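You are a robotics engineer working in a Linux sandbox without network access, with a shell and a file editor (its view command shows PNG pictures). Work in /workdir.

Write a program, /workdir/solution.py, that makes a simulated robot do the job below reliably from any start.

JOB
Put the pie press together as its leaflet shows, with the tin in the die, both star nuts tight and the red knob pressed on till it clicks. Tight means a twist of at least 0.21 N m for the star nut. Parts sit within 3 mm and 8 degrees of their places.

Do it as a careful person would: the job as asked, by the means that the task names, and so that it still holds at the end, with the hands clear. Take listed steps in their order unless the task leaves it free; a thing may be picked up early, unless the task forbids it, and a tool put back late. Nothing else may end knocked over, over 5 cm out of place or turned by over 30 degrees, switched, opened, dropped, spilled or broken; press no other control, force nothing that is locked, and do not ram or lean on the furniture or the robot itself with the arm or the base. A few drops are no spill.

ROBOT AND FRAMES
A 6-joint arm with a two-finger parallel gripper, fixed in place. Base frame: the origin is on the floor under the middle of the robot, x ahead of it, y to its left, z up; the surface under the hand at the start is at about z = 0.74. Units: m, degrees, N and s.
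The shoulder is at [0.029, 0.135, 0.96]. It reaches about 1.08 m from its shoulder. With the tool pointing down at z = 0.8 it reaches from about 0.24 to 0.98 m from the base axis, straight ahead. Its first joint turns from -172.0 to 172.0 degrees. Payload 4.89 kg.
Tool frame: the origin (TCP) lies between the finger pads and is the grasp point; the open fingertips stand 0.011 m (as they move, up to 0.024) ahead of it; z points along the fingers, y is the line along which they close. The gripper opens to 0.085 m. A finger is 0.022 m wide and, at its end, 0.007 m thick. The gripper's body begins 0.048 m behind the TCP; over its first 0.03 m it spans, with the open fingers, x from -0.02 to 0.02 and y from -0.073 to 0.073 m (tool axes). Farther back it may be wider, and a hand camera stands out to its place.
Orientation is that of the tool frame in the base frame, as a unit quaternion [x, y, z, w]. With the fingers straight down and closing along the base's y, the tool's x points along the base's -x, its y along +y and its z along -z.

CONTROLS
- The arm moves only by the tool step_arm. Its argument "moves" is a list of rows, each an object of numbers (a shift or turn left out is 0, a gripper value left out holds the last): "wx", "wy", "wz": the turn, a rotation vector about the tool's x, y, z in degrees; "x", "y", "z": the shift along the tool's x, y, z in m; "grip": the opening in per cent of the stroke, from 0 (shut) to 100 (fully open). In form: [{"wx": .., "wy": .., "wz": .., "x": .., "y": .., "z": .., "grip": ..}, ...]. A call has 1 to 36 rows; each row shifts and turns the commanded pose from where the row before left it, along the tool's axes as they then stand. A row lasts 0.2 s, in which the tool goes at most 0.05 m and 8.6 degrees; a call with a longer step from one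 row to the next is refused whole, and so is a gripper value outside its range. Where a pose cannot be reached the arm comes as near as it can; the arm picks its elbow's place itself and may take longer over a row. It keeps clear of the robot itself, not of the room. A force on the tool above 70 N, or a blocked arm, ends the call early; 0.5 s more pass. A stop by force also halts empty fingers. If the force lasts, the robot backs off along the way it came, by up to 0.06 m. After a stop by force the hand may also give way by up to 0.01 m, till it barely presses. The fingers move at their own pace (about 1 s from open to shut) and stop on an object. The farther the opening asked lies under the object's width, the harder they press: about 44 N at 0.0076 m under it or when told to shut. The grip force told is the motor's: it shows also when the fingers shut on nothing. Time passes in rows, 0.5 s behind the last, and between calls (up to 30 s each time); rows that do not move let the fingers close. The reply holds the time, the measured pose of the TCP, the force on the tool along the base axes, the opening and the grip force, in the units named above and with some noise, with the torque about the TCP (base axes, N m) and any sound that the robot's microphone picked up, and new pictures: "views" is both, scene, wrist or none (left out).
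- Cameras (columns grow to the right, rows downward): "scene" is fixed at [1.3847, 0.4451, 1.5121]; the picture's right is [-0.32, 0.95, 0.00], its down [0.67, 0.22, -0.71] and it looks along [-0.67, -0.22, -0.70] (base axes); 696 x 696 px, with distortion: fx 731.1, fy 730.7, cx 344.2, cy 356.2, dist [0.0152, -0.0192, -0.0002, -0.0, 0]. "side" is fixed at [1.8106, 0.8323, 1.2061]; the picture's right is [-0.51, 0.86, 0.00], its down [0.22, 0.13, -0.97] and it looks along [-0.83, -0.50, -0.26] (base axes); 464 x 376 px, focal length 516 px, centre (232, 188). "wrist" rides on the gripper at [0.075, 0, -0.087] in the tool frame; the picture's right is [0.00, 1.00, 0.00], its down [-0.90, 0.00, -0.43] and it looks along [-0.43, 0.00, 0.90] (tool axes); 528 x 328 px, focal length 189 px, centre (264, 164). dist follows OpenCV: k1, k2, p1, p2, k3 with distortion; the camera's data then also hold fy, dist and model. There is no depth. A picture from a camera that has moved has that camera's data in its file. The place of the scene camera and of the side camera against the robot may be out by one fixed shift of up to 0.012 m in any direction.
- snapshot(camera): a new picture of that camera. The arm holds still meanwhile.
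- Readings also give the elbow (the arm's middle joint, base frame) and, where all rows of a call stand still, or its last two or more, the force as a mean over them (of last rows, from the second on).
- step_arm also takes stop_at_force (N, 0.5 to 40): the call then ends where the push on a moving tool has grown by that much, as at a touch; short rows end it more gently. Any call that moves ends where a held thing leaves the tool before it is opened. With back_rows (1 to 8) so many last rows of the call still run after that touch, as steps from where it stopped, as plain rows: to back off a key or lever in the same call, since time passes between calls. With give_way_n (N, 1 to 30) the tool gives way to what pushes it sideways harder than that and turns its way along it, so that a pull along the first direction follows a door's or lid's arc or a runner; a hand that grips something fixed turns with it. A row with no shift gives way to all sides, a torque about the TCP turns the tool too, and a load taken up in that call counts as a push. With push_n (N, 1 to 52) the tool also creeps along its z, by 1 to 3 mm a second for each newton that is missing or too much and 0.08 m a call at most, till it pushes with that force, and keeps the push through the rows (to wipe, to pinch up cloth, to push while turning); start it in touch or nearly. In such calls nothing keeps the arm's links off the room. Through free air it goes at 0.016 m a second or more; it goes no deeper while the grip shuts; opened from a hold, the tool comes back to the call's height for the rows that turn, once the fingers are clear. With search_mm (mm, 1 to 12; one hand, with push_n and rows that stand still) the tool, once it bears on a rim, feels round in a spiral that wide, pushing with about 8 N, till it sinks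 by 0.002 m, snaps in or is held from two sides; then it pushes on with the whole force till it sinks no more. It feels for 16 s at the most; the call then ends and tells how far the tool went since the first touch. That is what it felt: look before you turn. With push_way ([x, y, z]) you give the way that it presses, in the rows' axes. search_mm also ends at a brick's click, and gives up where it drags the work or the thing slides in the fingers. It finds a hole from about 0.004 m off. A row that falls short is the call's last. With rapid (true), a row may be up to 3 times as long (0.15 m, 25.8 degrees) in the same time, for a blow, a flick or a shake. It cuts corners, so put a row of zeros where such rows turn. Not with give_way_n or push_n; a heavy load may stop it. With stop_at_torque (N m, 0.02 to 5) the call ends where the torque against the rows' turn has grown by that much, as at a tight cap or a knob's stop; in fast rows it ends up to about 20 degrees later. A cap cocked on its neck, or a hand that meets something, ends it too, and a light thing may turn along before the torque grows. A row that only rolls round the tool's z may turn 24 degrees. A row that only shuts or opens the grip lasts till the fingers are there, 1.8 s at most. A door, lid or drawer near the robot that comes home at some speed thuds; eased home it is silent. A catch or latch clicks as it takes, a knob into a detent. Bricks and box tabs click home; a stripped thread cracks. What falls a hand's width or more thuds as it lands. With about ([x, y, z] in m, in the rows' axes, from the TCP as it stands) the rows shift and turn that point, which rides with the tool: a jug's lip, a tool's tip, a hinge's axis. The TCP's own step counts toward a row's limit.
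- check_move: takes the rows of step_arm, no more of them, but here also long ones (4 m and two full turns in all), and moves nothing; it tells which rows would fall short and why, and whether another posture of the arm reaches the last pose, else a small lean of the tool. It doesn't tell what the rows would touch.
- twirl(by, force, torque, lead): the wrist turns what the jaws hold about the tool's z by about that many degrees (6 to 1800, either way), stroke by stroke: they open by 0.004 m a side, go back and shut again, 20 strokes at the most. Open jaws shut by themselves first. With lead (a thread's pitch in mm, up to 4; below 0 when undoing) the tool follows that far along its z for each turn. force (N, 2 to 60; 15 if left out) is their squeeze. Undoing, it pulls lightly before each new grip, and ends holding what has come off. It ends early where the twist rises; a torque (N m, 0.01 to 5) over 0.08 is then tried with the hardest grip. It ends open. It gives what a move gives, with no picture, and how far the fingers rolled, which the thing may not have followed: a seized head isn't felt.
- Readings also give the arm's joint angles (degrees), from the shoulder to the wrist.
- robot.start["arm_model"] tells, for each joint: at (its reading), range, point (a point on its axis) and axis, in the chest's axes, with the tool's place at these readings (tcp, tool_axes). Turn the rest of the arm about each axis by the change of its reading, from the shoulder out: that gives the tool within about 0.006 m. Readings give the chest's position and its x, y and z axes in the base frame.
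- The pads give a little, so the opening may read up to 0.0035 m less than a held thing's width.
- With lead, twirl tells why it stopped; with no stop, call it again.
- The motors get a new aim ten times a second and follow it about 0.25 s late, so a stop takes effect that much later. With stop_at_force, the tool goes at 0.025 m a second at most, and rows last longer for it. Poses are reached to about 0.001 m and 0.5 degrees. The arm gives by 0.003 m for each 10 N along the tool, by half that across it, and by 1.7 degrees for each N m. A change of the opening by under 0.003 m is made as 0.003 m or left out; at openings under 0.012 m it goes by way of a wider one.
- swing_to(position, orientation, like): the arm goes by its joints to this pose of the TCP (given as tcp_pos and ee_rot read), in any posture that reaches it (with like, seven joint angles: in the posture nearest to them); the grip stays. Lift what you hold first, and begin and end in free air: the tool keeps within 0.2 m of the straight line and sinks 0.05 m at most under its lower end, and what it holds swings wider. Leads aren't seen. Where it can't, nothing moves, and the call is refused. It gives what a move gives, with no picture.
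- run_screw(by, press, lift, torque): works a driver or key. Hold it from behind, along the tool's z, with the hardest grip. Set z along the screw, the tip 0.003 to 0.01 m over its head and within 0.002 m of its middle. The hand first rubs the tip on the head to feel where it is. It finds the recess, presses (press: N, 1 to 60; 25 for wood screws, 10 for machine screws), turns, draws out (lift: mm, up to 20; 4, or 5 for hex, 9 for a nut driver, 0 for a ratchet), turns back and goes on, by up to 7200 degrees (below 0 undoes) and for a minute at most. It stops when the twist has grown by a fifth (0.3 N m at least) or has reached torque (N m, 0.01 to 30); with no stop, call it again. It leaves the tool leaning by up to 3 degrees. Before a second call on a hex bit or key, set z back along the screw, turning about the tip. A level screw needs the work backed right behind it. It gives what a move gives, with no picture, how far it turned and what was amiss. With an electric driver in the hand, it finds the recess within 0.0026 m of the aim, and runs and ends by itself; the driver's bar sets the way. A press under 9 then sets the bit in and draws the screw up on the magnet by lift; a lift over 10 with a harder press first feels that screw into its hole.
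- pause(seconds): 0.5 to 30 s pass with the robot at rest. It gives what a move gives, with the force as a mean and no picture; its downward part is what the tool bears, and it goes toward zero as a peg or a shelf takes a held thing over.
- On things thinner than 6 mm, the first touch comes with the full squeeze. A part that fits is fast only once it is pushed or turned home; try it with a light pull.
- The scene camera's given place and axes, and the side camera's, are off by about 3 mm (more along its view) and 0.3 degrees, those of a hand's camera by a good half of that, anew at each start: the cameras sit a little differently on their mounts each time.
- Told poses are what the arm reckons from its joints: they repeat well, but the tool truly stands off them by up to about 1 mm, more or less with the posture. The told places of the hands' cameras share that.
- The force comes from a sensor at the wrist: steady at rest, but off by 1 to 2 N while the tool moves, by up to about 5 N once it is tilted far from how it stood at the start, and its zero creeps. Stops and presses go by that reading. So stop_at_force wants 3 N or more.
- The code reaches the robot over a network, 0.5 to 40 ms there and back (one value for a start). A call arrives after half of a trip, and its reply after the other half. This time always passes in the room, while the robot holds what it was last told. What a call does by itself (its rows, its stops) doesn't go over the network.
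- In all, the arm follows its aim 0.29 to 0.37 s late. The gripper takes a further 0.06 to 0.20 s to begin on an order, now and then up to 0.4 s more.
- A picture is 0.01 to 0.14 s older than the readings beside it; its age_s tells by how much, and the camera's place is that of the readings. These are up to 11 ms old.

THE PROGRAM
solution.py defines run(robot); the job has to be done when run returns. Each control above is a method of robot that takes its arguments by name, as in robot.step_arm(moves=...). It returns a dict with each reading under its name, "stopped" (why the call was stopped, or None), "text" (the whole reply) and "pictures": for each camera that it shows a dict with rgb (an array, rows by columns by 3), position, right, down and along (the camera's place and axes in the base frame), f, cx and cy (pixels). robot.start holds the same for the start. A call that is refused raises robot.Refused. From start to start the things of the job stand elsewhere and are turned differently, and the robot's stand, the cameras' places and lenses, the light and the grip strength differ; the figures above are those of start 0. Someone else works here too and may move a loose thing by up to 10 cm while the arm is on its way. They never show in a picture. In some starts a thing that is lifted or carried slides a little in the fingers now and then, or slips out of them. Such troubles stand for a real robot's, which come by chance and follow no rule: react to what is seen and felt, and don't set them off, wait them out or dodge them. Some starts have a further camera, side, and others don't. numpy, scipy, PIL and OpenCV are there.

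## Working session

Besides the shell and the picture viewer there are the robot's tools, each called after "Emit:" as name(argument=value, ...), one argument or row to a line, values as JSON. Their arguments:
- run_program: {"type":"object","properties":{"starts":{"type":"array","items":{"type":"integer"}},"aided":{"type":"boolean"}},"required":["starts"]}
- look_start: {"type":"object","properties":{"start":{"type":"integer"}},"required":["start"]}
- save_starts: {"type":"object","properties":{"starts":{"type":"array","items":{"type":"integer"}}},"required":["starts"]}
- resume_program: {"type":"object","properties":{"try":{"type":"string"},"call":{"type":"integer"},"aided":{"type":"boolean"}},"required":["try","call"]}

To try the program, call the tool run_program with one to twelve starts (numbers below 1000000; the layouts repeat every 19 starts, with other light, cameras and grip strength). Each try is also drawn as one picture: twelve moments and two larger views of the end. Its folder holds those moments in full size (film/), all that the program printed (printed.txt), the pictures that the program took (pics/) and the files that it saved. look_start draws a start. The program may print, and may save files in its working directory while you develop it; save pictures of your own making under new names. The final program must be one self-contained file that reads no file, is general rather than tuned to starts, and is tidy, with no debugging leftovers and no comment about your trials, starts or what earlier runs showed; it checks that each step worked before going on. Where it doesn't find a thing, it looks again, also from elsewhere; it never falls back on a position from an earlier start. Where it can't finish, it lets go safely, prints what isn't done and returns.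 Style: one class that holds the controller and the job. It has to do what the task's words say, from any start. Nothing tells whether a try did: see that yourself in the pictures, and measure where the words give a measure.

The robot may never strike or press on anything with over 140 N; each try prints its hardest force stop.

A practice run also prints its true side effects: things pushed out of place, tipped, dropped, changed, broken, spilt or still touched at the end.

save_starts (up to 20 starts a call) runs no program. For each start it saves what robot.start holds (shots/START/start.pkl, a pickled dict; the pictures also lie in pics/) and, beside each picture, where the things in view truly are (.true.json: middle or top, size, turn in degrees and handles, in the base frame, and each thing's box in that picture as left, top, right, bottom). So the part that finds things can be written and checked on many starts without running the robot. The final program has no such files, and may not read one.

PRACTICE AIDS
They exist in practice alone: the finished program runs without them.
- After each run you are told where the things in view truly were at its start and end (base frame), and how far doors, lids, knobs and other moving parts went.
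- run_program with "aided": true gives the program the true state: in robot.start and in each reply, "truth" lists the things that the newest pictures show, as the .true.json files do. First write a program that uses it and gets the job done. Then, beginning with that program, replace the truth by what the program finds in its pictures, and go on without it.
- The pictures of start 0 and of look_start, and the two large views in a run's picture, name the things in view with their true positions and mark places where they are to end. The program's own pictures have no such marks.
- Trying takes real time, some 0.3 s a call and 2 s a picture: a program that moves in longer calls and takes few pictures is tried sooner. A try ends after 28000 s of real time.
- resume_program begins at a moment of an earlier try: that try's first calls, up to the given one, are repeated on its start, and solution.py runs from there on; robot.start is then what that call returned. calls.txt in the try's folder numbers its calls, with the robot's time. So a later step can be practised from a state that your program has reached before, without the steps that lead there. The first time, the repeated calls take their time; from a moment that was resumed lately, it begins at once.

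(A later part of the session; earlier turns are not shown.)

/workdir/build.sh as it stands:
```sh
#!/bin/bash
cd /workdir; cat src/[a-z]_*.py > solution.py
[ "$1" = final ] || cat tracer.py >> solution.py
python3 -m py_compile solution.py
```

```bash
cd /workdir && cat src/a_geom.py src/b_shapes.py src/c_hand.py src/d_vision.py
```

```text
"""Puts the pie press together, following its leaflet.

The parts are known by their shapes. They are found in the pictures by colour and outline, measured
closely with the wrist camera (which first calibrates itself on the press), fitted by feel, and
checked by depth, force, sound and sight.

Lengths are in metres and angles in degrees; the tables of shapes are in millimetres.
Poses are 4 x 4 matrices. A part's own frame has its origin in the middle of its underside.
"""
from types import SimpleNamespace as Record

import cv2
import numpy as np
from scipy import ndimage
from scipy.spatial.transform import Rotation

MM = 0.001
UP = np.array([0.0, 0.0, 1.0])
TABLE = 0.74


# ---------------------------------------------------------------------------- poses

def pose(position=(0, 0, 0), turn=(0, 0, 0)):
    """A pose from a position and a rotation vector."""
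    out = np.eye(4)
    out[:3, :3] = Rotation.from_rotvec(np.array(turn, float), degrees=True).as_matrix()
    out[:3, 3] = position
    return out


def standing(x, y, z, yaw=0.0):
    return pose((x, y, z), (0, 0, yaw))


def inverse(frame):
    out = np.eye(4)
    out[:3, :3] = frame[:3, :3].T
    out[:3, 3] = -frame[:3, :3].T @ frame[:3, 3]
    return out


def apply(frame, points):
    return np.asarray(points, float) @ frame[:3, :3].T + frame[:3, 3]


def shifted(frame, shift):
    out = frame.copy()
    out[:3, 3] += shift
    return out


def turn_of(frame):
    return Rotation.from_matrix(frame[:3, :3]).as_rotvec(degrees=True)


def yaw_of(frame):
    return np.degrees(np.arctan2(frame[1, 0], frame[0, 0]))


def tilt_of(frame):
    return np.degrees(np.arccos(np.clip(frame[2, 2], -1, 1)))


def wrap(angle, period=360.0):
    return (angle + period / 2) % period - period / 2


def unit(vectors):
    return vectors / (np.linalg.norm(vectors, axis=-1, keepdims=True) + 1e-12)


def apart(a, b):
    """The level distance between two poses."""
    return np.linalg.norm(a[:2, 3] - b[:2, 3])


# ---------------------------------------------------------------------------- shapes

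CELL = 0.25  # mm, the grain of the look-up images that tell a solid's inside


def raster(outline, holes=()):
    """A test for points (in mm) that lie well inside an outline and outside its round holes."""
    low = np.min(outline, axis=0) - 1
    size = ((np.max(outline, axis=0) + 1 - low) / CELL).astype(int) + 1
    image = np.zeros(size[::-1], np.uint8)
    cv2.fillPoly(image, [np.round((outline - low) / CELL).astype(np.int32)], 1)
    for x, y, radius in holes:
        cv2.circle(image, [int(round(c)) for c in ((x, y) - low) / CELL], int(radius / CELL), 0, -1)
    image = cv2.erode(image, np.ones((5, 5), np.uint8)).astype(bool)

    def inside(a, b):
        column = np.clip((a - low[0]) / CELL + 0.5, 0, size[0] - 1).astype(int)
        row = np.clip((b - low[1]) / CELL + 0.5, 0, size[1] - 1).astype(int)
        return image[row, column]
    return inside


def circle(radius, spacing=1.5):
    """Outward directions round a circle."""
    angles = np.linspace(0, 2 * np.pi, int(np.clip(2 * np.pi * radius / spacing, 20, 72)), endpoint=False)
    return np.stack([np.cos(angles), np.sin(angles), 0 * angles], axis=1)


def edge(points, normal_a, normal_b, crease):
    """Points on the line between two faces. A crease always shows, another edge only as an outline."""
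    normal_a, normal_b = np.broadcast_to(normal_a, points.shape), np.broadcast_to(normal_b, points.shape)
    return np.column_stack([points * MM, unit(np.cross(normal_a, normal_b)), normal_a, normal_b,
                            np.full(len(points), float(crease))])


def lathe(profile, creases, x=0.0):
    """A solid of revolution. The (radius, height) profile runs up the outside and down the bore."""
    profile = np.array(profile, float)
    centre = np.array([x, 0.0, 0.0])
    sides = np.roll(profile, -1, axis=0) - profile
    normals = unit(np.stack([sides[:, 1], -sides[:, 0]], axis=1))
    edges = []
    for i, (radius, height) in enumerate(profile):
        if radius > 0:
            out = circle(radius)
            before, after = (out * n[0] + UP * n[1] for n in (normals[i - 1], normals[i]))
            edges.append(edge(centre + out * radius + UP * height, before, after, i in creases))
    section = raster(np.where(profile[:, :1] == 0, profile - (2, 0), profile))
    return Record(edges=edges, walls=[(x, a, a + s) for a, s in zip(profile, sides) if s[1] > 2.5],
                  inside=lambda p: section(np.hypot(p[..., 0] - x, p[..., 1]), p[..., 2]))


def prism(outline, bottom, top, holes=(), spacing=3.0, crease=True):
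    """An upright prism on an anticlockwise outline, with round holes (x, y, radius) through it."""
    ring = np.vstack([outline, outline[:1]])
    along = np.append(0, np.cumsum(np.linalg.norm(np.diff(ring, axis=0), axis=1)))

    def at(s):
        return np.stack([np.interp(s % along[-1], along, ring[:, k]) for k in (0, 1)] + [0 * s], axis=1)
    steps = np.arange(spacing / 2, along[-1], spacing)
    out = np.cross(unit(at(steps + 0.2) - at(steps - 0.2)), UP)
    edges = [edge(at(steps) + UP * top, out, UP, crease), edge(at(steps) + UP * bottom, out, -UP, False)]
    for x, y, radius in holes:
        out = circle(radius)
        edges += [edge((x, y, height) + out * radius, -out, face, True)
                  for height, face in ((top - 0.5, UP), (bottom + 0.5, -UP))]
    section = raster(outline, holes)
    return Record(edges=edges, walls=[], inside=lambda p: (
        section(p[..., 0], p[..., 1]) & (p[..., 2] > bottom + 0.4) & (p[..., 2] < top - 0.4)))


def rounded(corners, radius):
    """The outline of a convex polygon with rounded corners, from the middles of its corner arcs."""
    rim = np.array(corners, float)[:, None] + radius * circle(50)[:, :2]
    return cv2.convexHull(rim.reshape(-1, 2).astype(np.float32))[:, 0].astype(float)


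def mirrored(*corners):
    return [(sx * x, sy * y) for x, y in corners for sx in (1, -1) for sy in (1, -1)]


def star(mean, depth):
    angles = np.linspace(0, 2 * np.pi, 120, endpoint=False)
    return (mean + depth * np.cos(6 * angles))[:, None] * np.stack([np.cos(angles), np.sin(angles)], axis=1)


def shape(*solids, **facts):
    edges = np.vstack([e for solid in solids for e in solid.edges])
    return Record(solids=solids, edges=edges, height=edges[:, 2].max(), **facts)


POST = 72.0
POST_PROFILE = [(0, 19.5), (5.8, 19.5), (5.8, 117.3), (3.65, 124.4), (3.65, 139.3), (3, 140), (0, 140)]
SHAPES = {
    'base': shape(prism(rounded(mirrored((94.3, 49.4)), 1), 4, 16.2, crease=False),
                  lathe([(21.7, 19.5), (25.9, 19.5), (25.9, 25), (21.7, 24.4)], (2, 3)),
                  lathe(POST_PROFILE, (5,), POST), lathe(POST_PROFILE, (5,), -POST)),
    'die': shape(lathe([(0, 0), (19.7, 0), (19.7, 6), (29.7, 6), (29.7, 36), (26.1, 36), (19.7, 14.3), (0, 14.3)],
                       (4, 5, 6))),
    'tin': shape(lathe([(0, 0), (19.3, 0), (24.9, 20.7), (24, 20.7), (19, 1), (0, 1)], (2, 4))),
    'plate': shape(prism(rounded(mirrored((80.9, 8.3), (20, 21.9)), 7), 0, 7.9,
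                         [(0, 0, 22.85), (POST, 0, 6.75), (-POST, 0, 6.75)])),
    'punch': shape(lathe([(0, 0), (17, 0), (21.6, 20), (21.6, 36), (5.9, 36), (5.9, 110.4), (3.7, 111), (3.7, 123.2),
                          (3, 124), (0, 124)], (3, 8))),
    'sleeve': shape(lathe([(6.5, 0), (11.5, 0), (11.5, 42.7), (6.5, 42.3)], (2, 3))),
    'crosshead': shape(prism(rounded(mirrored((79.9, 8)), 8), 0, 15.6,
                             [(0, 0, 9.6), (POST, 0, 6.4), (-POST, 0, 6.4)])),
    'bush': shape(lathe([(6.5, 0), (9, 0), (9, 12), (14.65, 12), (14.65, 21.9), (6.8, 21.7)], (4, 5))),
    'nut': shape(prism(star(14.2, 1.25), 5, 15.8, [(0, 0, 4.25)], 1.5),
                 lathe([(4, 0), (10, 0), (10, 6), (4, 6)], ())),
    'collar': shape(lathe([(6.3, 0), (12.8, 0), (12.8, 11.8), (6.3, 11.6)], (2, 3))),
    'knob': shape(lathe([(4, 0), (11.5, 0), (11.5, 13), (19.5, 18), (19.5, 27.9), (14.8, 33), (6.5, 35), (0, 35),
                         (0, 12), (4, 12)], ())),
}


def visible_edges(model, eye):
    """Points and directions of the edges that show from the point eye, in the shape's own frame."""
    rows = model.edges
    sight = eye - rows[:, :3]
    front_a, front_b = (sight * rows[:, 6:9]).sum(1) > 0, (sight * rows[:, 9:12]).sum(1) > 0
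    found = [rows[np.where(rows[:, 12] > 0, front_a | front_b, front_a != front_b), :6]]
    for x, (r0, z0), (r1, z1) in (wall for solid in model.solids for wall in solid.walls):
        ex, ey, ez = eye / MM - (x, 0, 0)
        graze = (r0 + (r1 - r0) / (z1 - z0) * (ez - z0)) / max(np.hypot(ex, ey), 1e-6)
        if abs(graze) < 1:
            count = int((z1 - z0) / 2.5) + 1
            for angle in np.arctan2(ey, ex) + np.array([1, -1]) * np.arccos(graze):
                out = np.array([np.cos(angle), np.sin(angle), 0])
                start, run = out * r0 + (x, 0, z0), out * (r1 - r0) + UP * (z1 - z0)
                line = start + (np.arange(count)[:, None] + 0.5) / count * run
                found.append(np.column_stack([line * MM, np.tile(unit(run), (count, 1))]))
    found = np.vstack(found)
    found = found[~shadowed(model, found[:, :3], eye)]
    return found[:, :3], found[:, 3:]


RAY_STEPS = np.concatenate([np.arange(1.0, 12), np.arange(12.0, 60, 2), np.arange(60.0, 240, 4)])


def shadowed(model, points, eye):
    """Which points the shape hides from the eye, all in the shape's own frame."""
    rays = points[:, None] / MM + unit(eye - points)[:, None] * RAY_STEPS[:, None]
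    return np.any([solid.inside(rays).any(axis=1) for solid in model.solids], axis=0)


# ---------------------------------------------------------------------------- hand and arm

STROKE = 0.085
CAMERA_MOUNT = pose((0.075, 0, -0.087)) @ pose(turn=(0, -25.5, 0)) @ pose(turn=(0, 0, 90))


def per_cent(opening):
    return float(np.clip(opening / STROKE * 100, 0, 100))


def fingertip(width):
    """How far the fingertips stand ahead of the TCP at this opening."""
    return np.sqrt(0.0571 ** 2 - (width / 2 - 0.006) ** 2) - 0.0333


def hand_boxes(width):
    """The hand as boxes (low corner, high corner) in the tool frame: the pads come first."""
    half, tip = width / 2 / MM, fingertip(width) / MM
    finger = [[(-11, half, tip - 38), (11, half + 7, tip)],
              [(-8, half + 7, tip - 38), (8, half + 14, tip - 4)],
              [(-20, half, tip - 56), (20, half + 15, tip - 37)],
              [(-14, half, tip - 70), (14, half + 34, tip - 38)],
              [(-20, 0, -100), (20, max(half + 32, 68), tip - 66)],
              [(-20, 0, -100), (20, half + 5, tip - 56 if half > 20 else -48)]]
    boxes = [box for (x0, y0, z0), (x1, y1, z1) in finger
             for box in ([(x0, y0, z0), (x1, y1, z1)], [(x0, -y1, z0), (x1, -y0, z1)])]
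    return np.array(boxes + [[(-20, -25, -100), (20, 25, -47)]]) * MM


# ---------------------------------------------------------------------------- pictures

def make_view(picture, tool=None, width=STROKE):
    """A picture with its gradients. A wrist picture keeps the tool's pose, a fixed one its own."""
    frame = np.eye(4)
    frame[:3, :3] = Rotation.from_matrix(
        np.column_stack([picture['right'], picture['down'], picture['along']])).as_matrix()
    frame[:3, 3] = picture['position']
    rgb = cv2.GaussianBlur(picture['rgb'].astype(np.float32), (0, 0), 0.6)
    slopes = [cv2.Scharr(rgb, -1, *axis, scale=1 / 32) for axis in ((1, 0), (0, 1))]
    return Record(rgb=rgb, slopes=slopes, level=cv2.GaussianBlur(rgb.mean(axis=2), (0, 0), 2.0) + 25,
                  camera=frame, tool=tool, width=width, dist=picture.get('dist'),
                  focal=np.array([picture['f'], picture.get('fy', picture['f'])]),
                  centre=np.array([picture['cx'], picture['cy']]) - 0.5)


def project(view, points):
    """The pixels of points given in the camera's frame."""
    flat = points[..., :2] / np.maximum(points[..., 2:], 1e-3)
    if view.dist is not None:
        k1, k2, p1, p2, k3 = view.dist
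        r2 = np.minimum((flat ** 2).sum(axis=-1, keepdims=True), 1.5)
        skew = 2 * flat * (flat @ (p2, p1))[..., None] + r2 * (p2, p1)
        flat = flat * (1 + k1 * r2 + k2 * r2 ** 2 + k3 * r2 ** 3) + skew
    return flat * view.focal + view.centre


def sample(image, pixels, how=cv2.INTER_LINEAR):
    """An image's values at a two-dimensional array of pixels."""
    return cv2.remap(image, np.clip(pixels, -9999, 9999).astype(np.float32), None, how,
                     borderMode=cv2.BORDER_REPLICATE)


def in_sight(view, points):
    """Which points (in the camera's frame) lie in the picture and are not behind the hand."""
    pixels = project(view, points)
    seen = (points[..., 2] > 0.02) & np.all((pixels > 3) & (pixels < np.array(view.rgb.shape[1::-1]) - 4), axis=-1)
    if view.tool is not None:
        mount = inverse(view.tool) @ view.camera
        rays = points @ mount[:3, :3].T + 1e-9
        for low, high in hand_boxes(view.width):
            a, b = (low - MM - mount[:3, 3]) / rays, (high + MM - mount[:3, 3]) / rays
            enter, leave = np.minimum(a, b).max(axis=-1), np.maximum(a, b).min(axis=-1)
            seen &= (enter > leave) | (enter > 1) | (leave < 0)
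    return seen


def outline_in(view, model, placed, covers=()):
    """The edges of a shape that a view shows: their points, pixels and normals in the picture.

    placed is the shape's pose in the camera's frame; covers are (shape, pose) pairs that may hide it.
    """
    points, directions = visible_edges(model, inverse(placed)[:3, 3])
    keep = in_sight(view, apply(placed, points))
    for other, where in covers:
        to_other = inverse(where) @ view.camera
        keep[keep] = ~shadowed(other, apply(to_other @ placed, points[keep]), to_other[:3, 3])
    points, directions = points[keep], directions[keep]
    pixels = project(view, apply(placed, points))
    along = unit(project(view, apply(placed, points + directions * 1e-4)) - pixels)
    return points, pixels, along[:, ::-1] * (1, -1)


def edge_strength(view, pixels, normals):
    """How clearly the picture has an edge with these normals at these pixels, and its contrast."""
    du, dv = (sample(slope, pixels, cv2.INTER_CUBIC) for slope in view.slopes)
    nu, nv = normals[:, None, :1], normals[:, None, 1:]
    across = np.linalg.norm(du * nu + dv * nv, axis=-1)
    lengthwise = np.linalg.norm(dv * nu - du * nv, axis=-1)
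    clear = np.maximum(across - 1.5 * lengthwise, 0) / sample(view.level, pixels)
    return clear / (clear + 0.05), across


def find_edges(view, pixels, normals, reach):
    """For each edge point, how far along its normal the picture's edge lies, and how clear that is."""
    steps = np.arange(-reach - 0.25, reach + 0.3, 0.25)
    clear, contrast = edge_strength(view, pixels[:, None] + steps[:, None] * normals[:, None], normals)
    peak = (contrast[:, 1:-1] >= contrast[:, :-2]) & (contrast[:, 1:-1] > contrast[:, 2:])
    merit = peak * clear[:, 1:-1] * np.exp(-0.5 * (steps[1:-1] / reach) ** 2)
    rows, best = np.arange(len(pixels)), merit.argmax(axis=1) + 1
    before, top, after = (contrast[rows, best + k] for k in (-1, 0, 1))
    between = np.clip(0.5 * (before - after) / np.minimum(before - 2 * top + after, -1e-6), -1, 1)
    return steps[best] + 0.25 * between, clear[rows, best] * peak[rows, best - 1]


def fit(model, views, place, spread, reaches=(4, 2.5, 1.5, 1.5), covers=()):
    """Fits a shape's edges to pictures.

    place(x, view) gives the shape's pose in the camera's frame for the unknowns x, which are expected
    within spread of zero. Returns x, the share of the edges that the pictures confirm, and their number.
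    """
    spread = np.array(spread, float)
    x, share, count = np.zeros(len(spread)), 0.0, 0
    for reach in reaches:
        matches = []
        for view in views:
            points, pixels, normals = outline_in(view, model, place(x, view), covers)
            if len(points) > 5:
                offsets, weights = find_edges(view, pixels, normals, reach)
                matches.append((view, points, normals, (pixels * normals).sum(axis=1) + offsets, weights))
        if not matches:
            return x, 0.0, 0

        def misses(y):
            return np.concatenate([(project(view, apply(place(y, view), points)) * normals).sum(axis=1) - goal
                                   for view, points, normals, goal, _ in matches])
        clear = np.concatenate([match[-1] for match in matches])
        miss = misses(x)
        slopes = np.column_stack([misses(x + step) - miss for step in np.diag(spread * 0.01)]) * 100
        for scale in np.array([0.6, 0.4, 0.3, 0.3]) * reach:
            weights = clear / (1 + (miss / scale) ** 2) ** 2
            step = np.linalg.solve(slopes.T @ (slopes * weights[:, None]) + np.eye(len(x)),
                                   -slopes.T @ (weights * miss) - x / spread)
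            x, miss = x + step * spread, miss + slopes @ step
        share, count = np.mean(np.minimum(clear / 0.5, 1) * np.exp(-0.5 * (miss / 0.7) ** 2)), len(miss)
    return x, share, count
```

```bash
cd /workdir && cat src/e_find.py src/f_room.py tracer.py dev.py x1.py
```

```text
# ---------------------------------------------------------------------------- finding things

# Each part's colour, the height of the face that shows it (mm), and the turn after which it looks the same.
LOOKS = {'base': ('green', 18, 180), 'plate': ('light', 8, 180), 'crosshead': ('green', 16, 180),
         'die': ('grey', 36, 0), 'punch': ('light', 36, 0), 'tin': ('grey', 20, 0), 'knob': ('red', 24, 0),
         'bush': ('brass', 20, 0), 'collar': ('light', 12, 0), 'sleeve': ('dark', 40, 0), 'nut': ('dark', 14, 60)}


def ramp(values, zero, one):
    return np.clip((values - zero) / (one - zero), 0, 1)


def colours(view):
    """For each colour, how well each pixel has it, judged against the wood of the table."""
    if not hasattr(view, 'colours'):
        red, green, blue = np.moveaxis(np.log(view.rgb + 6), -1, 0)
        tones = np.stack([red - green, blue - green, green])
        wood = (tones[0] > 0.1) & (tones[0] < 0.45) & (tones[1] < -0.18) & (tones[1] > -0.62) & (tones[2] > 4)
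        typical = np.median(tones[:, wood], axis=1) if wood.sum() > 500 else np.array([0.24, -0.35, 4.95])
        warm, cool, bright = (tones - typical[:, None, None]).astype(np.float32)
        maps = dict(green=ramp(warm, -0.29, -0.37), red=ramp(warm, 0.2, 0.35), brass=ramp(cool, -0.17, -0.32))
        plain = (1 - maps['green']) * (1 - maps['red']) * (1 - maps['brass'])
        maps['grey'] = plain * ramp(cool, 0.1, 0.22)
        maps['light'] = maps['grey'] * ramp(bright, -0.8, -0.5)
        maps['dark'] = plain * ramp(bright + np.minimum(0.22 - cool, 0.2) * 2, -0.15, -0.55)
        maps['wood'] = (plain - maps['grey']) * ramp(bright, -1.1, -0.7)
        rows, columns = np.mgrid[:view.rgb.shape[0], :view.rgb.shape[1]]
        rays = np.dstack([(np.dstack([columns, rows]) - view.centre) / view.focal, np.ones(rows.shape)])[::2, ::2]
        maps['open'] = cv2.erode(cv2.resize(in_sight(view, rays).astype(np.float32), rows.shape[::-1]), None)
        view.colours = maps
    return view.colours


def colour_at(views, colour, points):
    """How well a two-dimensional array of points has a colour, over the views, and how well they are seen."""
    total, weight = 0.0, 1e-9
    for view in views:
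        local = apply(inverse(view.camera), points)
        pixels = project(view, local)
        sharpness = np.minimum(view.focal[0] * MM / np.maximum(np.linalg.norm(local, axis=-1), 0.02), 0.8) ** 2
        seen = sample(colours(view)['open'], pixels) * (local[..., 2] > 0.02) * sharpness
        total, weight = total + seen * sample(colours(view)[colour], pixels), weight + seen
    return (total / weight).astype(np.float32), weight


def level_grid(centre, radius, step, height):
    ticks = np.arange(-round(radius / step), round(radius / step) + 1) * step
    x, y = np.meshgrid(ticks + centre[0], ticks + centre[1])
    return np.dstack([x, y, np.full(x.shape, height)])


def footprint(model, frame, step):
    """A kernel that weighs what a shape covers from above against a band round it."""
    corners = apply(frame, model.edges[:, :3])[:, :2] / step
    half = int(np.abs(corners).max() + 0.012 / step) + 2
    inner = np.zeros((2 * half + 1,) * 2, np.uint8)
    cv2.fillConvexPoly(inner, np.round((cv2.convexHull(corners.astype(np.float32)) + half) * 16).astype(np.int32),
                       1, shift=4)
    away = ndimage.distance_transform_edt(1 - inner) * step
    band = (away > 0.003) & (away < 0.012)
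    return (inner / inner.sum() - band / band.sum()).astype(np.float32)


def peaks(scores, count, spacing, least):
    """The rows and columns of the best local maxima."""
    rows, columns = np.nonzero((scores == ndimage.maximum_filter(scores, int(spacing) | 1)) & (scores > least))
    found = []
    for k in np.argsort(-scores[rows, columns]):
        if len(found) < count and all(np.hypot(rows[k] - r, columns[k] - c) > spacing / 2 for r, c in found):
            found.append((rows[k], columns[k]))
    return found


def scan(model, views, place, spans, covers=()):
    """The unknowns, on a grid within spans of zero, at which a shape's edges meet the clearest edges."""
    axes = [np.linspace(-span, span, count) for span, count in spans]
    trials = np.stack(np.meshgrid(*axes), axis=-1).reshape(-1, len(spans))
    total, count = np.zeros(len(trials)), 1
    for view in views:
        points, pixels, normals = outline_in(view, model, place(0 * trials[0], view), covers)
        if len(points) > 5:
            some = slice(None, None, len(points) // 150 + 1)
            moved = [project(view, apply(place(step, view), points[some])) - pixels[some]
                     for step in np.diag([span / 10 for span, _ in spans])]
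            tried = pixels[some, None] + np.einsum('tk,kpc->ptc', trials / [span / 10 for span, _ in spans], moved)
            total += edge_strength(view, tried, normals[some])[0].sum(axis=0)
            count += len(tried)
    return trials[total.argmax()], total.max() / count


def refine(kind, views, guess, span=0.005, covers=(), turn=None):
    """The pose of a part that rests near guess, the share of its edges confirmed, and their number."""
    model, period = SHAPES[kind], LOOKS[kind][2]
    turn = (6.0 if period or tilt_of(guess) % 180 > 5 else 0.0) if turn is None else turn

    def slid(frame, x):
        return shifted(pose(turn=(0, 0, x[2])) @ shifted(frame, -frame[:3, 3]), frame[:3, 3] + (x[0], x[1], 0))
    spans = [(span, 11), (span, 11), (max(turn, 0.01), 5 if turn > 1 and period != 60 else 2)]
    trials = []
    for start in ([guess @ pose(turn=(0, 0, a)) for a in range(0, 60, 10)] if period == 60 else [guess]):
        x, merit = scan(model, views, lambda y, view: inverse(view.camera) @ slid(start, y), spans, covers)
        trials.append((merit, slid(start, x)))
    start = max(trials, key=lambda trial: trial[0])[1]
    x, share, count = fit(model, views, lambda y, view: inverse(view.camera) @ slid(start, y),
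                          (0.003, 0.003, max(turn, 0.01)), (2.5, 1.5, 1.5), covers)
    return slid(start, x), share, count


def candidates(kind, views, centre, radius, level, count=5, step=0.0025):
    """Where a part may stand on a level within radius of centre: (merit, pose), the best first."""
    colour, height, period = LOOKS[kind]
    grid = level_grid(centre, radius + (0.1 if period == 180 else 0.04), step, level + height * MM)
    image = colour_at(views, colour, grid)[0]
    yaws = np.arange(0, 180, 6) if period == 180 else [0]
    scores = np.array([cv2.filter2D(image, -1, footprint(SHAPES[kind], pose(turn=(0, 0, yaw)), step))
                       for yaw in yaws])
    best = scores.max(axis=0) * (np.linalg.norm(grid[..., :2] - centre[:2], axis=-1) < radius)
    found = []
    for row, column in peaks(best, count, 0.03 / step, 0.2):
        guess = standing(*grid[row, column, :2], level, yaws[scores[:, row, column].argmax()])
        near = sorted((view for view in views if in_sight(view, apply(inverse(view.camera), guess[:3, 3]))),
                      key=lambda view: np.linalg.norm(view.camera[:3, 3] - guess[:3, 3]) / view.focal[0])[:3]
        frame, share, edges = refine(kind, near, guess, 0.006)
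        if edges > 20:
            rim = apply(frame, SHAPES[kind].edges[SHAPES[kind].edges[:, 2] < 0.007, :3])
            around = rim + 0.012 * unit((rim - frame[:3, 3]) * (1, 1, 0))
            on_wood = ramp(colour_at(near, 'wood', around[None])[0].mean(), 0.1, 0.35)
            found.append((share * min(best[row, column] / 0.45, 1) * (0.6 + 0.4 * on_wood), frame))
    return sorted(found, key=lambda item: -item[0])


def on_leaflet(across, up):
    """Points of the leaflet's slanted face, in a frame under the red disc of its last panel."""
    across, up = (np.ravel(values) for values in np.meshgrid(across, up))
    return np.column_stack([across - 120, (up - 50) * 0.454, up * 0.891]) * MM


LEAFLET_COLOURS = [('red', on_leaflet((113, 120, 127), (42, 50, 58))),
                   ('green', on_leaflet((60, 70, 170, 180), (21, 27, 74, 80))),
                   ('grey', on_leaflet((-205, 50, 191, 203), (20, 35, 50, 65, 80, 120, 160))),
                   ('grey', on_leaflet(np.arange(-110, 201, 15), (9,))),
                   ('wood', on_leaflet(np.arange(-200, 201, 20), (0,)) - (0, 0.004, 0))]


def find_leaflet(views, centre):
    """The leaflet's pose, or None."""
    def best_of(frames):
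        scores = np.mean([colour_at(views, colour, np.array([apply(frame, points) for frame in frames]))[0].mean(1)
                          for colour, points in LEAFLET_COLOURS], axis=0)
        return scores.max(), frames[scores.argmax()]
    grid = level_grid(centre, 0.6, 0.004, TABLE + 0.0445)
    discs = peaks(ndimage.uniform_filter(colour_at(views, 'red', grid)[0], 5), 8, 8, 0.3)
    if not discs:
        return None
    score, frame = best_of([standing(*grid[disc][:2], TABLE, yaw) for disc in discs for yaw in range(0, 360, 3)])
    for size in (0.003, 0.001):
        steps = np.arange(-2, 3) * size
        score, frame = best_of([frame @ standing(x, y, 0, turn * 400) for x in steps for y in steps for turn in steps])
    return frame if score > 0.6 else None


def find_base(views, centre, radius):
    found = candidates('base', views, centre, radius, TABLE, 5, 0.005)
    return found[0][1] if found and found[0][0] > 0.4 else None


# ---------------------------------------------------------------------------- reach and clearance

SHOULDER = np.array([0.06, 0.0, 0.96])
UPPER_ARM, FOREARM, SIDESTEP, WRIST, HAND = 0.425, 0.392, 0.134, 0.1, 0.242
ARM_RADIUS = 0.041
HAND_EXTRAS = np.array([[(56, -22, -125), (102, 22, -78)], [(-56, -36, -160), (102, 36, -110)],
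                        [(-56, -36, -160), (40, 36, -78)]]) * MM


def down(position, yaw, lean=0.0):
    """A tool pose with the fingers down. At yaw 0 they close along y, and a lean points them ahead."""
    return standing(*position, yaw) @ pose(turn=(0, 180 - lean, 0))


def heading(tool):
    return np.degrees(np.arctan2(-tool[0, 1], tool[1, 1]))


def bearing(point):
    """The angle of the arm's first joint with its wrist over this point."""
    x, y = point[:2] - SHOULDER[:2]
    return np.degrees(np.arctan2(y, x) - np.arcsin(min(SIDESTEP / np.hypot(x, y), 1)))


def posture(tool):
    """The arm with its tool at this pose: its spare reach, its wrist's roll and the axes of its links."""
    wrist = tool[:3, 3] - HAND * tool[:3, 2]
    angle = bearing(wrist)
    left = pose(turn=(0, 0, angle))[:3, 1]
    bend = wrist + WRIST * unit(np.cross(left, tool[:3, 2]))
    line = bend - SIDESTEP * left - SHOULDER
    length = np.linalg.norm(line)
    along = (length ** 2 + UPPER_ARM ** 2 - FOREARM ** 2) / (2 * length)
    elbow = SHOULDER + unit(line) * along + np.cross(unit(line), left) * np.sqrt(max(UPPER_ARM ** 2 - along ** 2, 0))
    links = [(tool[:3, 3] - 0.15 * tool[:3, 2], wrist), (wrist, bend), (bend, SHOULDER + line - 0.013 * left),
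             (SHOULDER + line, elbow)]
    return Record(spare=UPPER_ARM + FOREARM - length, bearing=angle, roll=wrap(heading(tool) - angle), links=links)


def within_reach(tool):
    """The pose, drawn in toward the robot as far as is needed to reach it."""
    inward = unit((SHOULDER - tool[:3, 3]) * (1, 1, 0))
    for _ in range(60):
        if posture(tool).spare > 0.008:
            break
        tool = shifted(tool, 0.005 * inward)
    return tool


def between(start, goal, step, turn=8.0):
    """Poses from start to goal, at most step and turn apart, that keep the wrist's roll within its range."""
    a, b = posture(start), posture(goal)
    swing = wrap(b.bearing - a.bearing) + b.roll - a.roll
    rest = turn_of(inverse(start) @ pose(turn=(0, 0, -swing)) @ goal)
    shift = goal[:3, 3] - start[:3, 3]
    count = int(max(np.linalg.norm(shift) / step, (abs(swing) + np.linalg.norm(rest)) / turn)) + 1
    poses = []
    for share in np.arange(1, count + 1) / count:
        poses.append(pose(turn=(0, 0, swing * share)) @ start @ pose(turn=rest * share))
        poses[-1][:3, 3] = start[:3, 3] + shift * share
    return poses


def clearance(tool, width, points, load=None):
    """How far the hand, the arm and what is held (a box in the tool frame) stay from the points."""
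    boxes = np.concatenate([hand_boxes(width), HAND_EXTRAS] + ([] if load is None else [[load]]))
    local = apply(inverse(tool), points)
    local = local[np.all((local > boxes.min(axis=(0, 1)) - 0.03) & (local < boxes.max(axis=(0, 1)) + 0.03), axis=1)]
    outside = np.maximum(np.maximum(boxes[:, None, 0] - local, local - boxes[:, None, 1]), 0)
    gap = np.sqrt((outside ** 2).sum(axis=-1).min(initial=0.03 ** 2))
    high = points[points[:, 2] > tool[2, 3] + 0.04]
    for a, b in posture(tool).links if len(high) else ():
        share = np.clip((high - a) @ (b - a) / ((b - a) @ (b - a)), 0, 1)
        gap = min(gap, np.linalg.norm(high - a - share[:, None] * (b - a), axis=1).min() - ARM_RADIUS)
    return gap


def skin(model):
    """Points spread over a shape's outside."""
    points = [model.edges[::2, :3]]
    for x, (r0, z0), (r1, z1) in (wall for solid in model.solids for wall in solid.walls):
        for share in np.arange(6, z1 - z0, 6) / (z1 - z0):
            points.append((circle(1)[::2] * (r0 + share * (r1 - r0)) + (x, 0, z0 + share * (z1 - z0))) * MM)
    return np.vstack(points)


SKINS = {kind: skin(model) for kind, model in SHAPES.items()}
LEAFLET_FACE = on_leaflet(np.linspace(-210, 210, 36), np.linspace(4, 301, 26))
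LEAFLET_ENDS = on_leaflet((-210, 210), np.linspace(4, 301, 26))
LEAFLET_SKIN = np.vstack([LEAFLET_FACE] + [LEAFLET_ENDS + np.outer(0.17 - 0.22 * LEAFLET_ENDS[:, 2] - LEAFLET_ENDS[:, 1],
                                                                   (0, share, 0)) for share in np.arange(1, 9) / 8])


def unknown_things(views, centre, known):
    """Points on the likely top of whatever covers the table, apart from the known point sets."""
    step = 0.01
    grid = level_grid(centre, 0.55, step, TABLE)
    looks = [colour_at([view], 'wood', grid) for view in views]
    clear = (np.max([share * (weight > 1e-3) for share, weight in looks], axis=0) > 0.6).astype(np.uint8)
    for points in known:
        hull = cv2.convexHull(np.round((points[:, :2] - grid[0, 0, :2]) / step).astype(np.int32))
        cv2.polylines(cv2.fillConvexPoly(clear, hull, 1), [hull], True, 1, 4)
    inland = ndimage.distance_transform_edt(1 - clear) * step
    return (grid + UP * np.minimum(2 * inland, 0.26)[..., None])[(inland > 0.015) & (inland < 0.16)]


def overlap(a, b):
    """Whether two point sets cover the same ground."""
    return cv2.intersectConvexConvex(*(cv2.convexHull(p[:, :2].astype(np.float32) / MM) for p in (a, b)))[0] > 40




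# ---- development tracer
import pickle, time, traceback
_LOG = open('log.txt', 'w'); _DEPTH = [0]; _VIEWS = []; _TRUTH = {}
_NAMES={'pie press base':'base','bottom die':'die','party pie tin':'tin','crimping plate':'plate','top punch':'punch','crosshead':'crosshead','guide bush':'bush','stop collar':'collar','spacer sleeve':'sleeve','star nut':'nut','palm knob':'knob'}
def _s(v):
    if isinstance(v, np.ndarray):
        if v.shape == (4, 4):
            if v[2, 2] < -0.3: return '<%.1f %.1f %.1f h%.1f l%.1f>' % (*(v[:3, 3] * 1000), heading(v), 180 - tilt_of(v))
            return '<%.1f %.1f %.1f y%.1f t%.1f>' % (*(v[:3, 3] * 1000), yaw_of(v), tilt_of(v))
        return str([float('%.4g' % x) for x in np.round(v.ravel(), 5)]) if v.size < 12 else '[..]'
    if isinstance(v, (float, np.floating)): return '%.4g' % v
    if isinstance(v, Record): return getattr(v, 'kind', 'V%d' % v.n if hasattr(v, 'n') else 'rec')
    if isinstance(v, (list, tuple)): return '(' + ' '.join(map(_s, v)) + ')' if len(v) < 7 else '(%d)' % len(v)
    if isinstance(v, dict): return '{}'
    return str(v)[:40]
def _w(t): _LOG.write(' ' * _DEPTH[0] + t + '\n'); _LOG.flush()
class _Robot:
    def __init__(s, r): s.r = r; s.start = r.start; s.Refused = r.Refused; s.n = 0; s.truth = r.start.get('truth')
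    def __getattr__(s, name):
        def call(**k):
            o = getattr(s.r, name)(**k); s.n += 1
            if o.get('truth'): s.truth = o['truth']
            if 'tcp_pos' in o and not k.get('views'):
                T = pose(o['tcp_pos'], Rotation.from_quat(o['ee_rot']).as_rotvec(degrees=True))
                std = ('clock', 'tcp_pos', 'ee_rot', 'ft_force', 'moment', 'grip_', 'joint angles', 'elbow', 'chest', 'mean force', 'truth', 'joints allow')
                extra = ' | '.join(l for l in o['text'].split('\n') if l and not l.startswith(std))
                extra = extra.replace('the force on the tool changed by as much as was asked', 'FORCE').replace("; the commanded pose now lies on the row's line", '')
                _w('#%d t%.0f %s%s %s F%s M%s w%.1f g%.0f %s' % (s.n, o['clock'], name[:2], ','.join(('%d' % len(b) if a == 'moves' else a[-5:] + '=' + _s(b)) for a, b in k.items() if a != 'seconds'), _s(T), '(%.1f %.1f %.1f)' % tuple(o.get('mean force', o['ft_force'])), '(%.2f %.2f %.2f)' % tuple(o['moment']), o['grip_width'] * 1000, o['grip_force'], extra[:400]))
            return o
        return call
def _trace(name, f):
    def g(self, *a, **k):
        loud = name not in _QUIET
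        if loud: _w('%s %s' % (name, ' '.join(map(_s, a))))
        _DEPTH[0] += loud
        try: r = f(self, *a, **k)
        finally: _DEPTH[0] -= loud
        if name == 'look':
            r.n = len(_VIEWS); p = self.reading['pictures']['wrist']
            _VIEWS.append(dict(jpg=cv2.imencode('.png', p['rgb'])[1], pic={a: b for a, b in p.items() if a != 'rgb'}, tool=r.tool, mount=self.mount, width=self.width, base=self.base, call=self.robot.n, truth=self.reading.get('truth'),
                               held=self.held and (self.held.kind, self.held.hold.copy()), things=self.standing_things()))
            near = [(_NAMES[t['name']], t['centre'], t.get('foot_top_z', [0])[0], t.get('yaw'), t.get('tilt')) for t in self.reading.get('truth') or [] if t['name'] in _NAMES and self.held and _NAMES[t['name']] == self.held.kind and np.hypot(*(np.array(t['centre'][:2]) - r.tool[:2, 3])) < .04]
            _w('V%d #%d %s %s' % (r.n, self.robot.n, _s(r.tool), (_s(r.tool @ self.held.hold) + str(near)) if self.held else ''))
        elif loud and r is not None and name != 'travel': _w('= %s' % _s(r))
        return r
    return g
_QUIET = {'holds', 'still_held', 'roll', 'let_go', 'push', 'follow_slide', 'confirm', 'in_hand', 'refit_base', 'look_over', '__init__', 'read', 'follow', 'glide', 'lower', 'missing', 'move', 'rise', 'grip', 'feel', 'look', 'standing_things', 'obstacles', 'cost', 'plan_release', 'covers', 'press_covers', 'run'}
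for _n, _f in list(vars(PiePress).items()):
    if callable(_f) and not isinstance(_f, staticmethod): setattr(PiePress, _n, _trace(_n, _f))
def _show(name):
    f = globals()[name]
    def g(*a, **k):
        inner = _SH[0]; _SH[0] = True
        try: r = f(*a, **k)
        finally: _SH[0] = inner
        if not inner: _w('%s %s -> %s' % (name, a[0] if isinstance(a[0], str) else '', _s(r[:3] if name == 'candidates' else r)))
        return r
    globals()[name] = g
_SH = [False]
for _n in ('candidates', 'refine', 'find_leaflet', 'fit'): _show(_n)
def run(robot):
    job = PiePress(_Robot(robot)); t = time.time()
    try: job.run()
    except Exception: _w(traceback.format_exc()); print(traceback.format_exc()[-600:])
    _w('END real %.0f s' % (time.time() - t))
    pickle.dump(_VIEWS, open('views.pkl', 'wb'))
import glob,pickle
from tools import grid
exec(''.join(open(f).read() for f in sorted(glob.glob('/workdir/src/[a-f]_*.py'))))
NAMES={'pie press base':'base','bottom die':'die','party pie tin':'tin','crimping plate':'plate','top punch':'punch','crosshead':'crosshead','guide bush':'bush','stop collar':'collar','spacer sleeve':'sleeve','star nut':'nut','palm knob':'knob','pie press leaflet':'leaflet'}
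def load(path):
    L=pickle.load(open(path,'rb')); V=[];T={}
    W=[l for l in L if 'pic' in l and l['pic']['rgb'].shape[0]==328]
    b=np.mean([(make_view(l['pic']).camera@inverse(CAMERA_MOUNT))[:3,3]-l['p'] for l in W],0)
    for l in L:
        for t in (l.get('truth') or l.get('start',{}).get('truth') or []):
            if t['name'] in NAMES and l['tag'] in('start','high','low','end'): T[(NAMES[t['name']],tuple(t['centre']))]=standing(*t['centre'][:2],t['foot_top_z'][0],t['yaw'])
    for l in W:
        v=make_view(l['pic'],None,l.get('w',STROKE)); v.tool=shifted(v.camera@inverse(CAMERA_MOUNT),-b); v.camera=v.tool@CAMERA_MOUNT; v.tag=l['tag']; v.raw=l['pic']['rgb']; V.append(v)
    return L,V,[(k[0],p) for k,p in T.items()],b
def draw(view,items,centre=None,half=60,scale=4,gamma=.7,covers=()):
    im=(255*(np.clip(view.rgb if not hasattr(view,'raw') else view.raw,0,255)[:,:,::-1]/255.)**gamma).astype(np.uint8)
    if centre is None: o=np.zeros(2); size=(im.shape[1]*scale,im.shape[0]*scale)
    else: o=project(view,apply(inverse(view.camera),centre))-half; size=(2*half*scale,)*2
    im=cv2.warpAffine(im,np.array([[scale,0,-o[0]*scale],[0,scale,-o[1]*scale]]),size,flags=cv2.INTER_CUBIC)
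    for m,p in items:
        pts,px,n=outline_in(view,m,inverse(view.camera)@p,covers)
        for q in (px-o)*scale: cv2.circle(im,(int(q[0]*16),int(q[1]*16)),12,(255,0,255),-1,cv2.LINE_AA,4)
    return im
def calib(V,B,model=None):
    def place(x,v): return inverse(v.tool@CAMERA_MOUNT@pose(x[4:7],x[7:10]))@B@standing(*x[:4])
    x,s,n=fit(model or SHAPES['base'],V,place,[.005,.005,.002,2]+[.002]*3+[.25]*3,(5,3,2,1.5,1.5))
    for v in V: v.camera=v.tool@CAMERA_MOUNT@pose(x[4:7],x[7:10])
    return x,s,n,B@standing(*x[:4])
def views_of(run):
    out=[]
    for d in pickle.load(open(f'/workdir/runs/{run}/views.pkl','rb')):
        p=dict(d['pic']); p['rgb']=cv2.imdecode(d['jpg'],1)
        v=make_view(p,d['tool'],d['width']); v.camera=d['tool']@d['mount']; v.raw=p['rgb']; v.d=d; out.append(v)
    return out
def experiment(j):
    r=j.robot
    def nut():
        j.look(); _w(str([(t['name'],t['centre'],t.get('foot_top_z'),t['yaw'],t.get('tilt')) for t in r.truth if t['name'] in('star nut','pie press base') and t['centre'][0]>.6]))
    j.lower(j.aim[2,3]-.018,.0015)
    j.read(r.step_arm(moves=[{}]*5,push_n=8,search_mm=3)); j.aim=j.tool
    j.aim=down(j.tool[:3,3],heading(j.tool))
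    def roll(a,lead,**k):
        n=int(np.ceil(abs(a)/23))
        j.read(r.step_arm(moves=[dict(wz=a/n)]*n if not lead else [dict(wz=a/n,z=a/n/360*lead)]*n,**k))
    try:
        roll(160,.00125,stop_at_torque=.1)
    except r.Refused as e: _w('refused '+str(e)); roll(160,0,stop_at_torque=.1)
    for k in range(5):
        j.grip(.040); roll(-322,0); j.grip(.028)
        try: roll(322,.00125,stop_at_torque=.1)
        except r.Refused as e: roll(322,0,stop_at_torque=.1); j.read(r.step_arm(moves=[dict(z=.0011)]))
        if k in(0,4): nut()
        if j.reading['stopped']: break
    for tq in (.3,.45,.7,1.0):
        j.read(r.twirl(by=720,force=15,torque=tq,lead=1.25)); nut()
```

```bash
cd /workdir && nproc && free -g && ls runs runs/012_start0 && grep -n "insert\|^fit_part" runs/012_start0/log.txt | head -40 && awk '/^fit_part plate/,/^fit_part punch/' runs/012_start0/log.txt | cut -c1-260
```

```text
2
               total        used        free      shared  buff/cache   available
Mem:               3           0           3           0           0           3
Swap:              0           0           0
runs:
002_start12
003_start1
004_start12
005_start19
005_start20
005_start21
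005_start22
005_start23
005_start24
005_start25
005_start26
005_start27
005_start28
006_start39
007_start1
008_start1
009_start1
010_start1
011_start1
012_start0
012_start2
012_start3

runs/012_start0:
calls.txt
film
film.png
log.txt
pics
printed.txt
solution.py
views.pkl
46:fit_part die 0
63: insert <0.0 0.0 19.0 y0.0 t0.0>
82:fit_part tin 0
99: insert <0.0 0.0 33.7 y0.0 t0.0>
118:fit_part plate 0
135: insert <0.0 0.0 54.8 y0.0 t0.0>
156:fit_part punch 0
173: insert <0.0 0.0 34.7 y0.0 t0.0>
192:fit_part sleeve 72
209: insert <72.0 0.0 62.8 y0.0 t0.0>
229:fit_part sleeve -72
246: insert <-72.0 0.0 62.8 y0.0 t0.0>
268:fit_part crosshead 0
285: insert <0.0 0.0 106.2 y0.0 t0.0>
305:fit_part bush 0
322: insert <0.0 0.0 110.2 y0.0 t0.0>
342:fit_part nut 72
359: insert <72.0 0.0 129.3 y0.0 t0.0>
385:fit_part nut -72
402: insert <-72.0 0.0 129.3 y0.0 t0.0>
580:fit_part collar 0
597: insert <0.0 0.0 132.2 y0.0 t0.0>
616:fit_part knob 0
633: insert <0.0 0.0 147.7 y0.0 t0.0>
fit_part plate 0
 pick plate <0.0 0.0 54.8 y0.0 t0.0>
  plan_grasp plate <0.0 0.0 54.8 y0.0 t0.0>
  = <0.2 0.0 21.4 h180.0 l5.0>
  travel <931.0 305.2 832.9 h-10.8 l5.0> 0.07
   #51 t104 st14 <931.2 305.6 832.9 h-10.6 l4.8> F(0.1 -0.1 0.0) M(0.00 0.00 0.01) w69.9 g0 
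  V21 #52 <931.1 305.6 832.4 h-10.6 l4.9> 
  refine plate -> (<932.6 305.3 751.5 y169.3 t0.0> 0.8282 337)
  #53 t106 st1 <930.7 305.4 823.9 h-10.6 l4.8> F(-0.5 -0.2 -0.1) M(0.03 -0.07 0.01) w69.9 g0 
  #54 t109 st13,force=5 <931.4 305.6 771.9 h-10.6 l4.8> F(0.0 -0.3 0.0) M(0.05 0.00 0.01) w69.9 g0 
  V22 #55 <931.4 305.6 772.0 h-10.6 l4.9> 
  refine plate -> (<932.9 304.9 751.5 y169.3 t0.0> 0.7077 256)
  #56 t112 st1 <931.4 305.6 772.2 h-10.6 l4.9> F(-0.1 -0.3 0.2) M(0.00 0.10 0.00) w58.0 g26 
  V23 #57 <931.4 305.6 772.2 h-10.6 l4.9> 
  refine plate -> (<933.0 305.7 751.5 y169.7 t0.0> 0.7038 233)
  #58 t114 st6 <931.5 305.7 832.4 h-10.6 l4.8> F(-0.3 -0.1 -1.1) M(0.02 -0.04 0.00) w58.0 g26 
 = True
 insert <0.0 0.0 54.8 y0.0 t0.0>
  travel <718.8 182.9 920.2 h-0.6 l4.9>
   #59 t118 st13 <718.7 183.2 919.6 h-0.5 l4.8> F(-0.6 -0.4 -0.9) M(0.06 -0.09 0.01) w58.0 g25 
  V24 #60 <718.9 183.3 919.9 h-0.5 l4.8> <720.4 183.6 899.2 y179.8 t0.1>[('plate', [0.72, 0.183, 0.904], 0.899, 179.0, 0)]
  fit  -> ([-2e-05, -6e-05, 0.00054, 0.3263] 0.7035 234)
  fit  -> ([0.00041, 9e-05, 0.00014, -1.554] 0.6597 235)
  #61 t120 st4 <719.0 183.2 904.7 h-0.5 l4.8> F(0.0 -0.7 -1.6) M(0.11 0.00 0.02) w58.0 g26 
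  #62 t128 st36,force=5 <719.3 183.2 855.3 h-0.7 l5.0> F(-1.1 -0.8 -1.4) M(0.07 0.04 0.12) w58.0 g26 stopped in row 35: FORCE, as far along as the tool got
  #63 t135 st5,ush_n=8,h_way=(0.085 -0.003542 0.9964),ch_mm=3.5 <718.5 182.9 815.0 h-1.6 l5.4> F(-1.8 -0.6 4.0) M(0.04 -0.01 0.24) w58.5 g26 the tool went since the first touch: [-0.0014, -0.0001, -0.0003] | stopped in row 5: it sank and bears again, or is hel
  #64 t137 st4,force=5 <718.5 183.0 814.9 h-1.6 l5.4> F(0.0 0.1 0.4) M(0.03 -0.03 0.01) w58.5 g26 stopped in row 4: FORCE, as far along as the tool got
  V25 #65 <718.5 183.0 815.0 h-1.5 l5.5> <720.3 183.4 794.4 y178.8 t0.6>[('plate', [0.72, 0.183, 0.799], 0.795, 179.0, 0)]
  fit  -> ([-2e-05, -6e-05, 0.00054, 0.3263] 0.7035 234)
  fit  -> ([-0.00048, -0.0003, -0.00174, 2.235] 0.5101 229)
  #66 t139 st1 <718.5 183.0 814.9 h-2.0 l5.4> F(-0.2 -0.4 0.5) M(0.03 -0.07 0.00) w70.5 g0 
  #67 t140 st6 <717.7 181.9 864.9 h-2.0 l5.4> F(-0.3 -0.9 -0.4) M(0.14 -0.04 0.00) w70.5 g0 
 = True
= plate
height_off plate
 V26 #68 <717.7 181.9 864.7 h-2.0 l5.5> 
 fit  -> ([-0.0004, -3e-05, 0.00016, -0.3498] 0.7865 293)
= -0.0003957
fit_part punch 0
```

```bash
cd /workdir && ./build.sh && echo ok
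```

```text
ok
```

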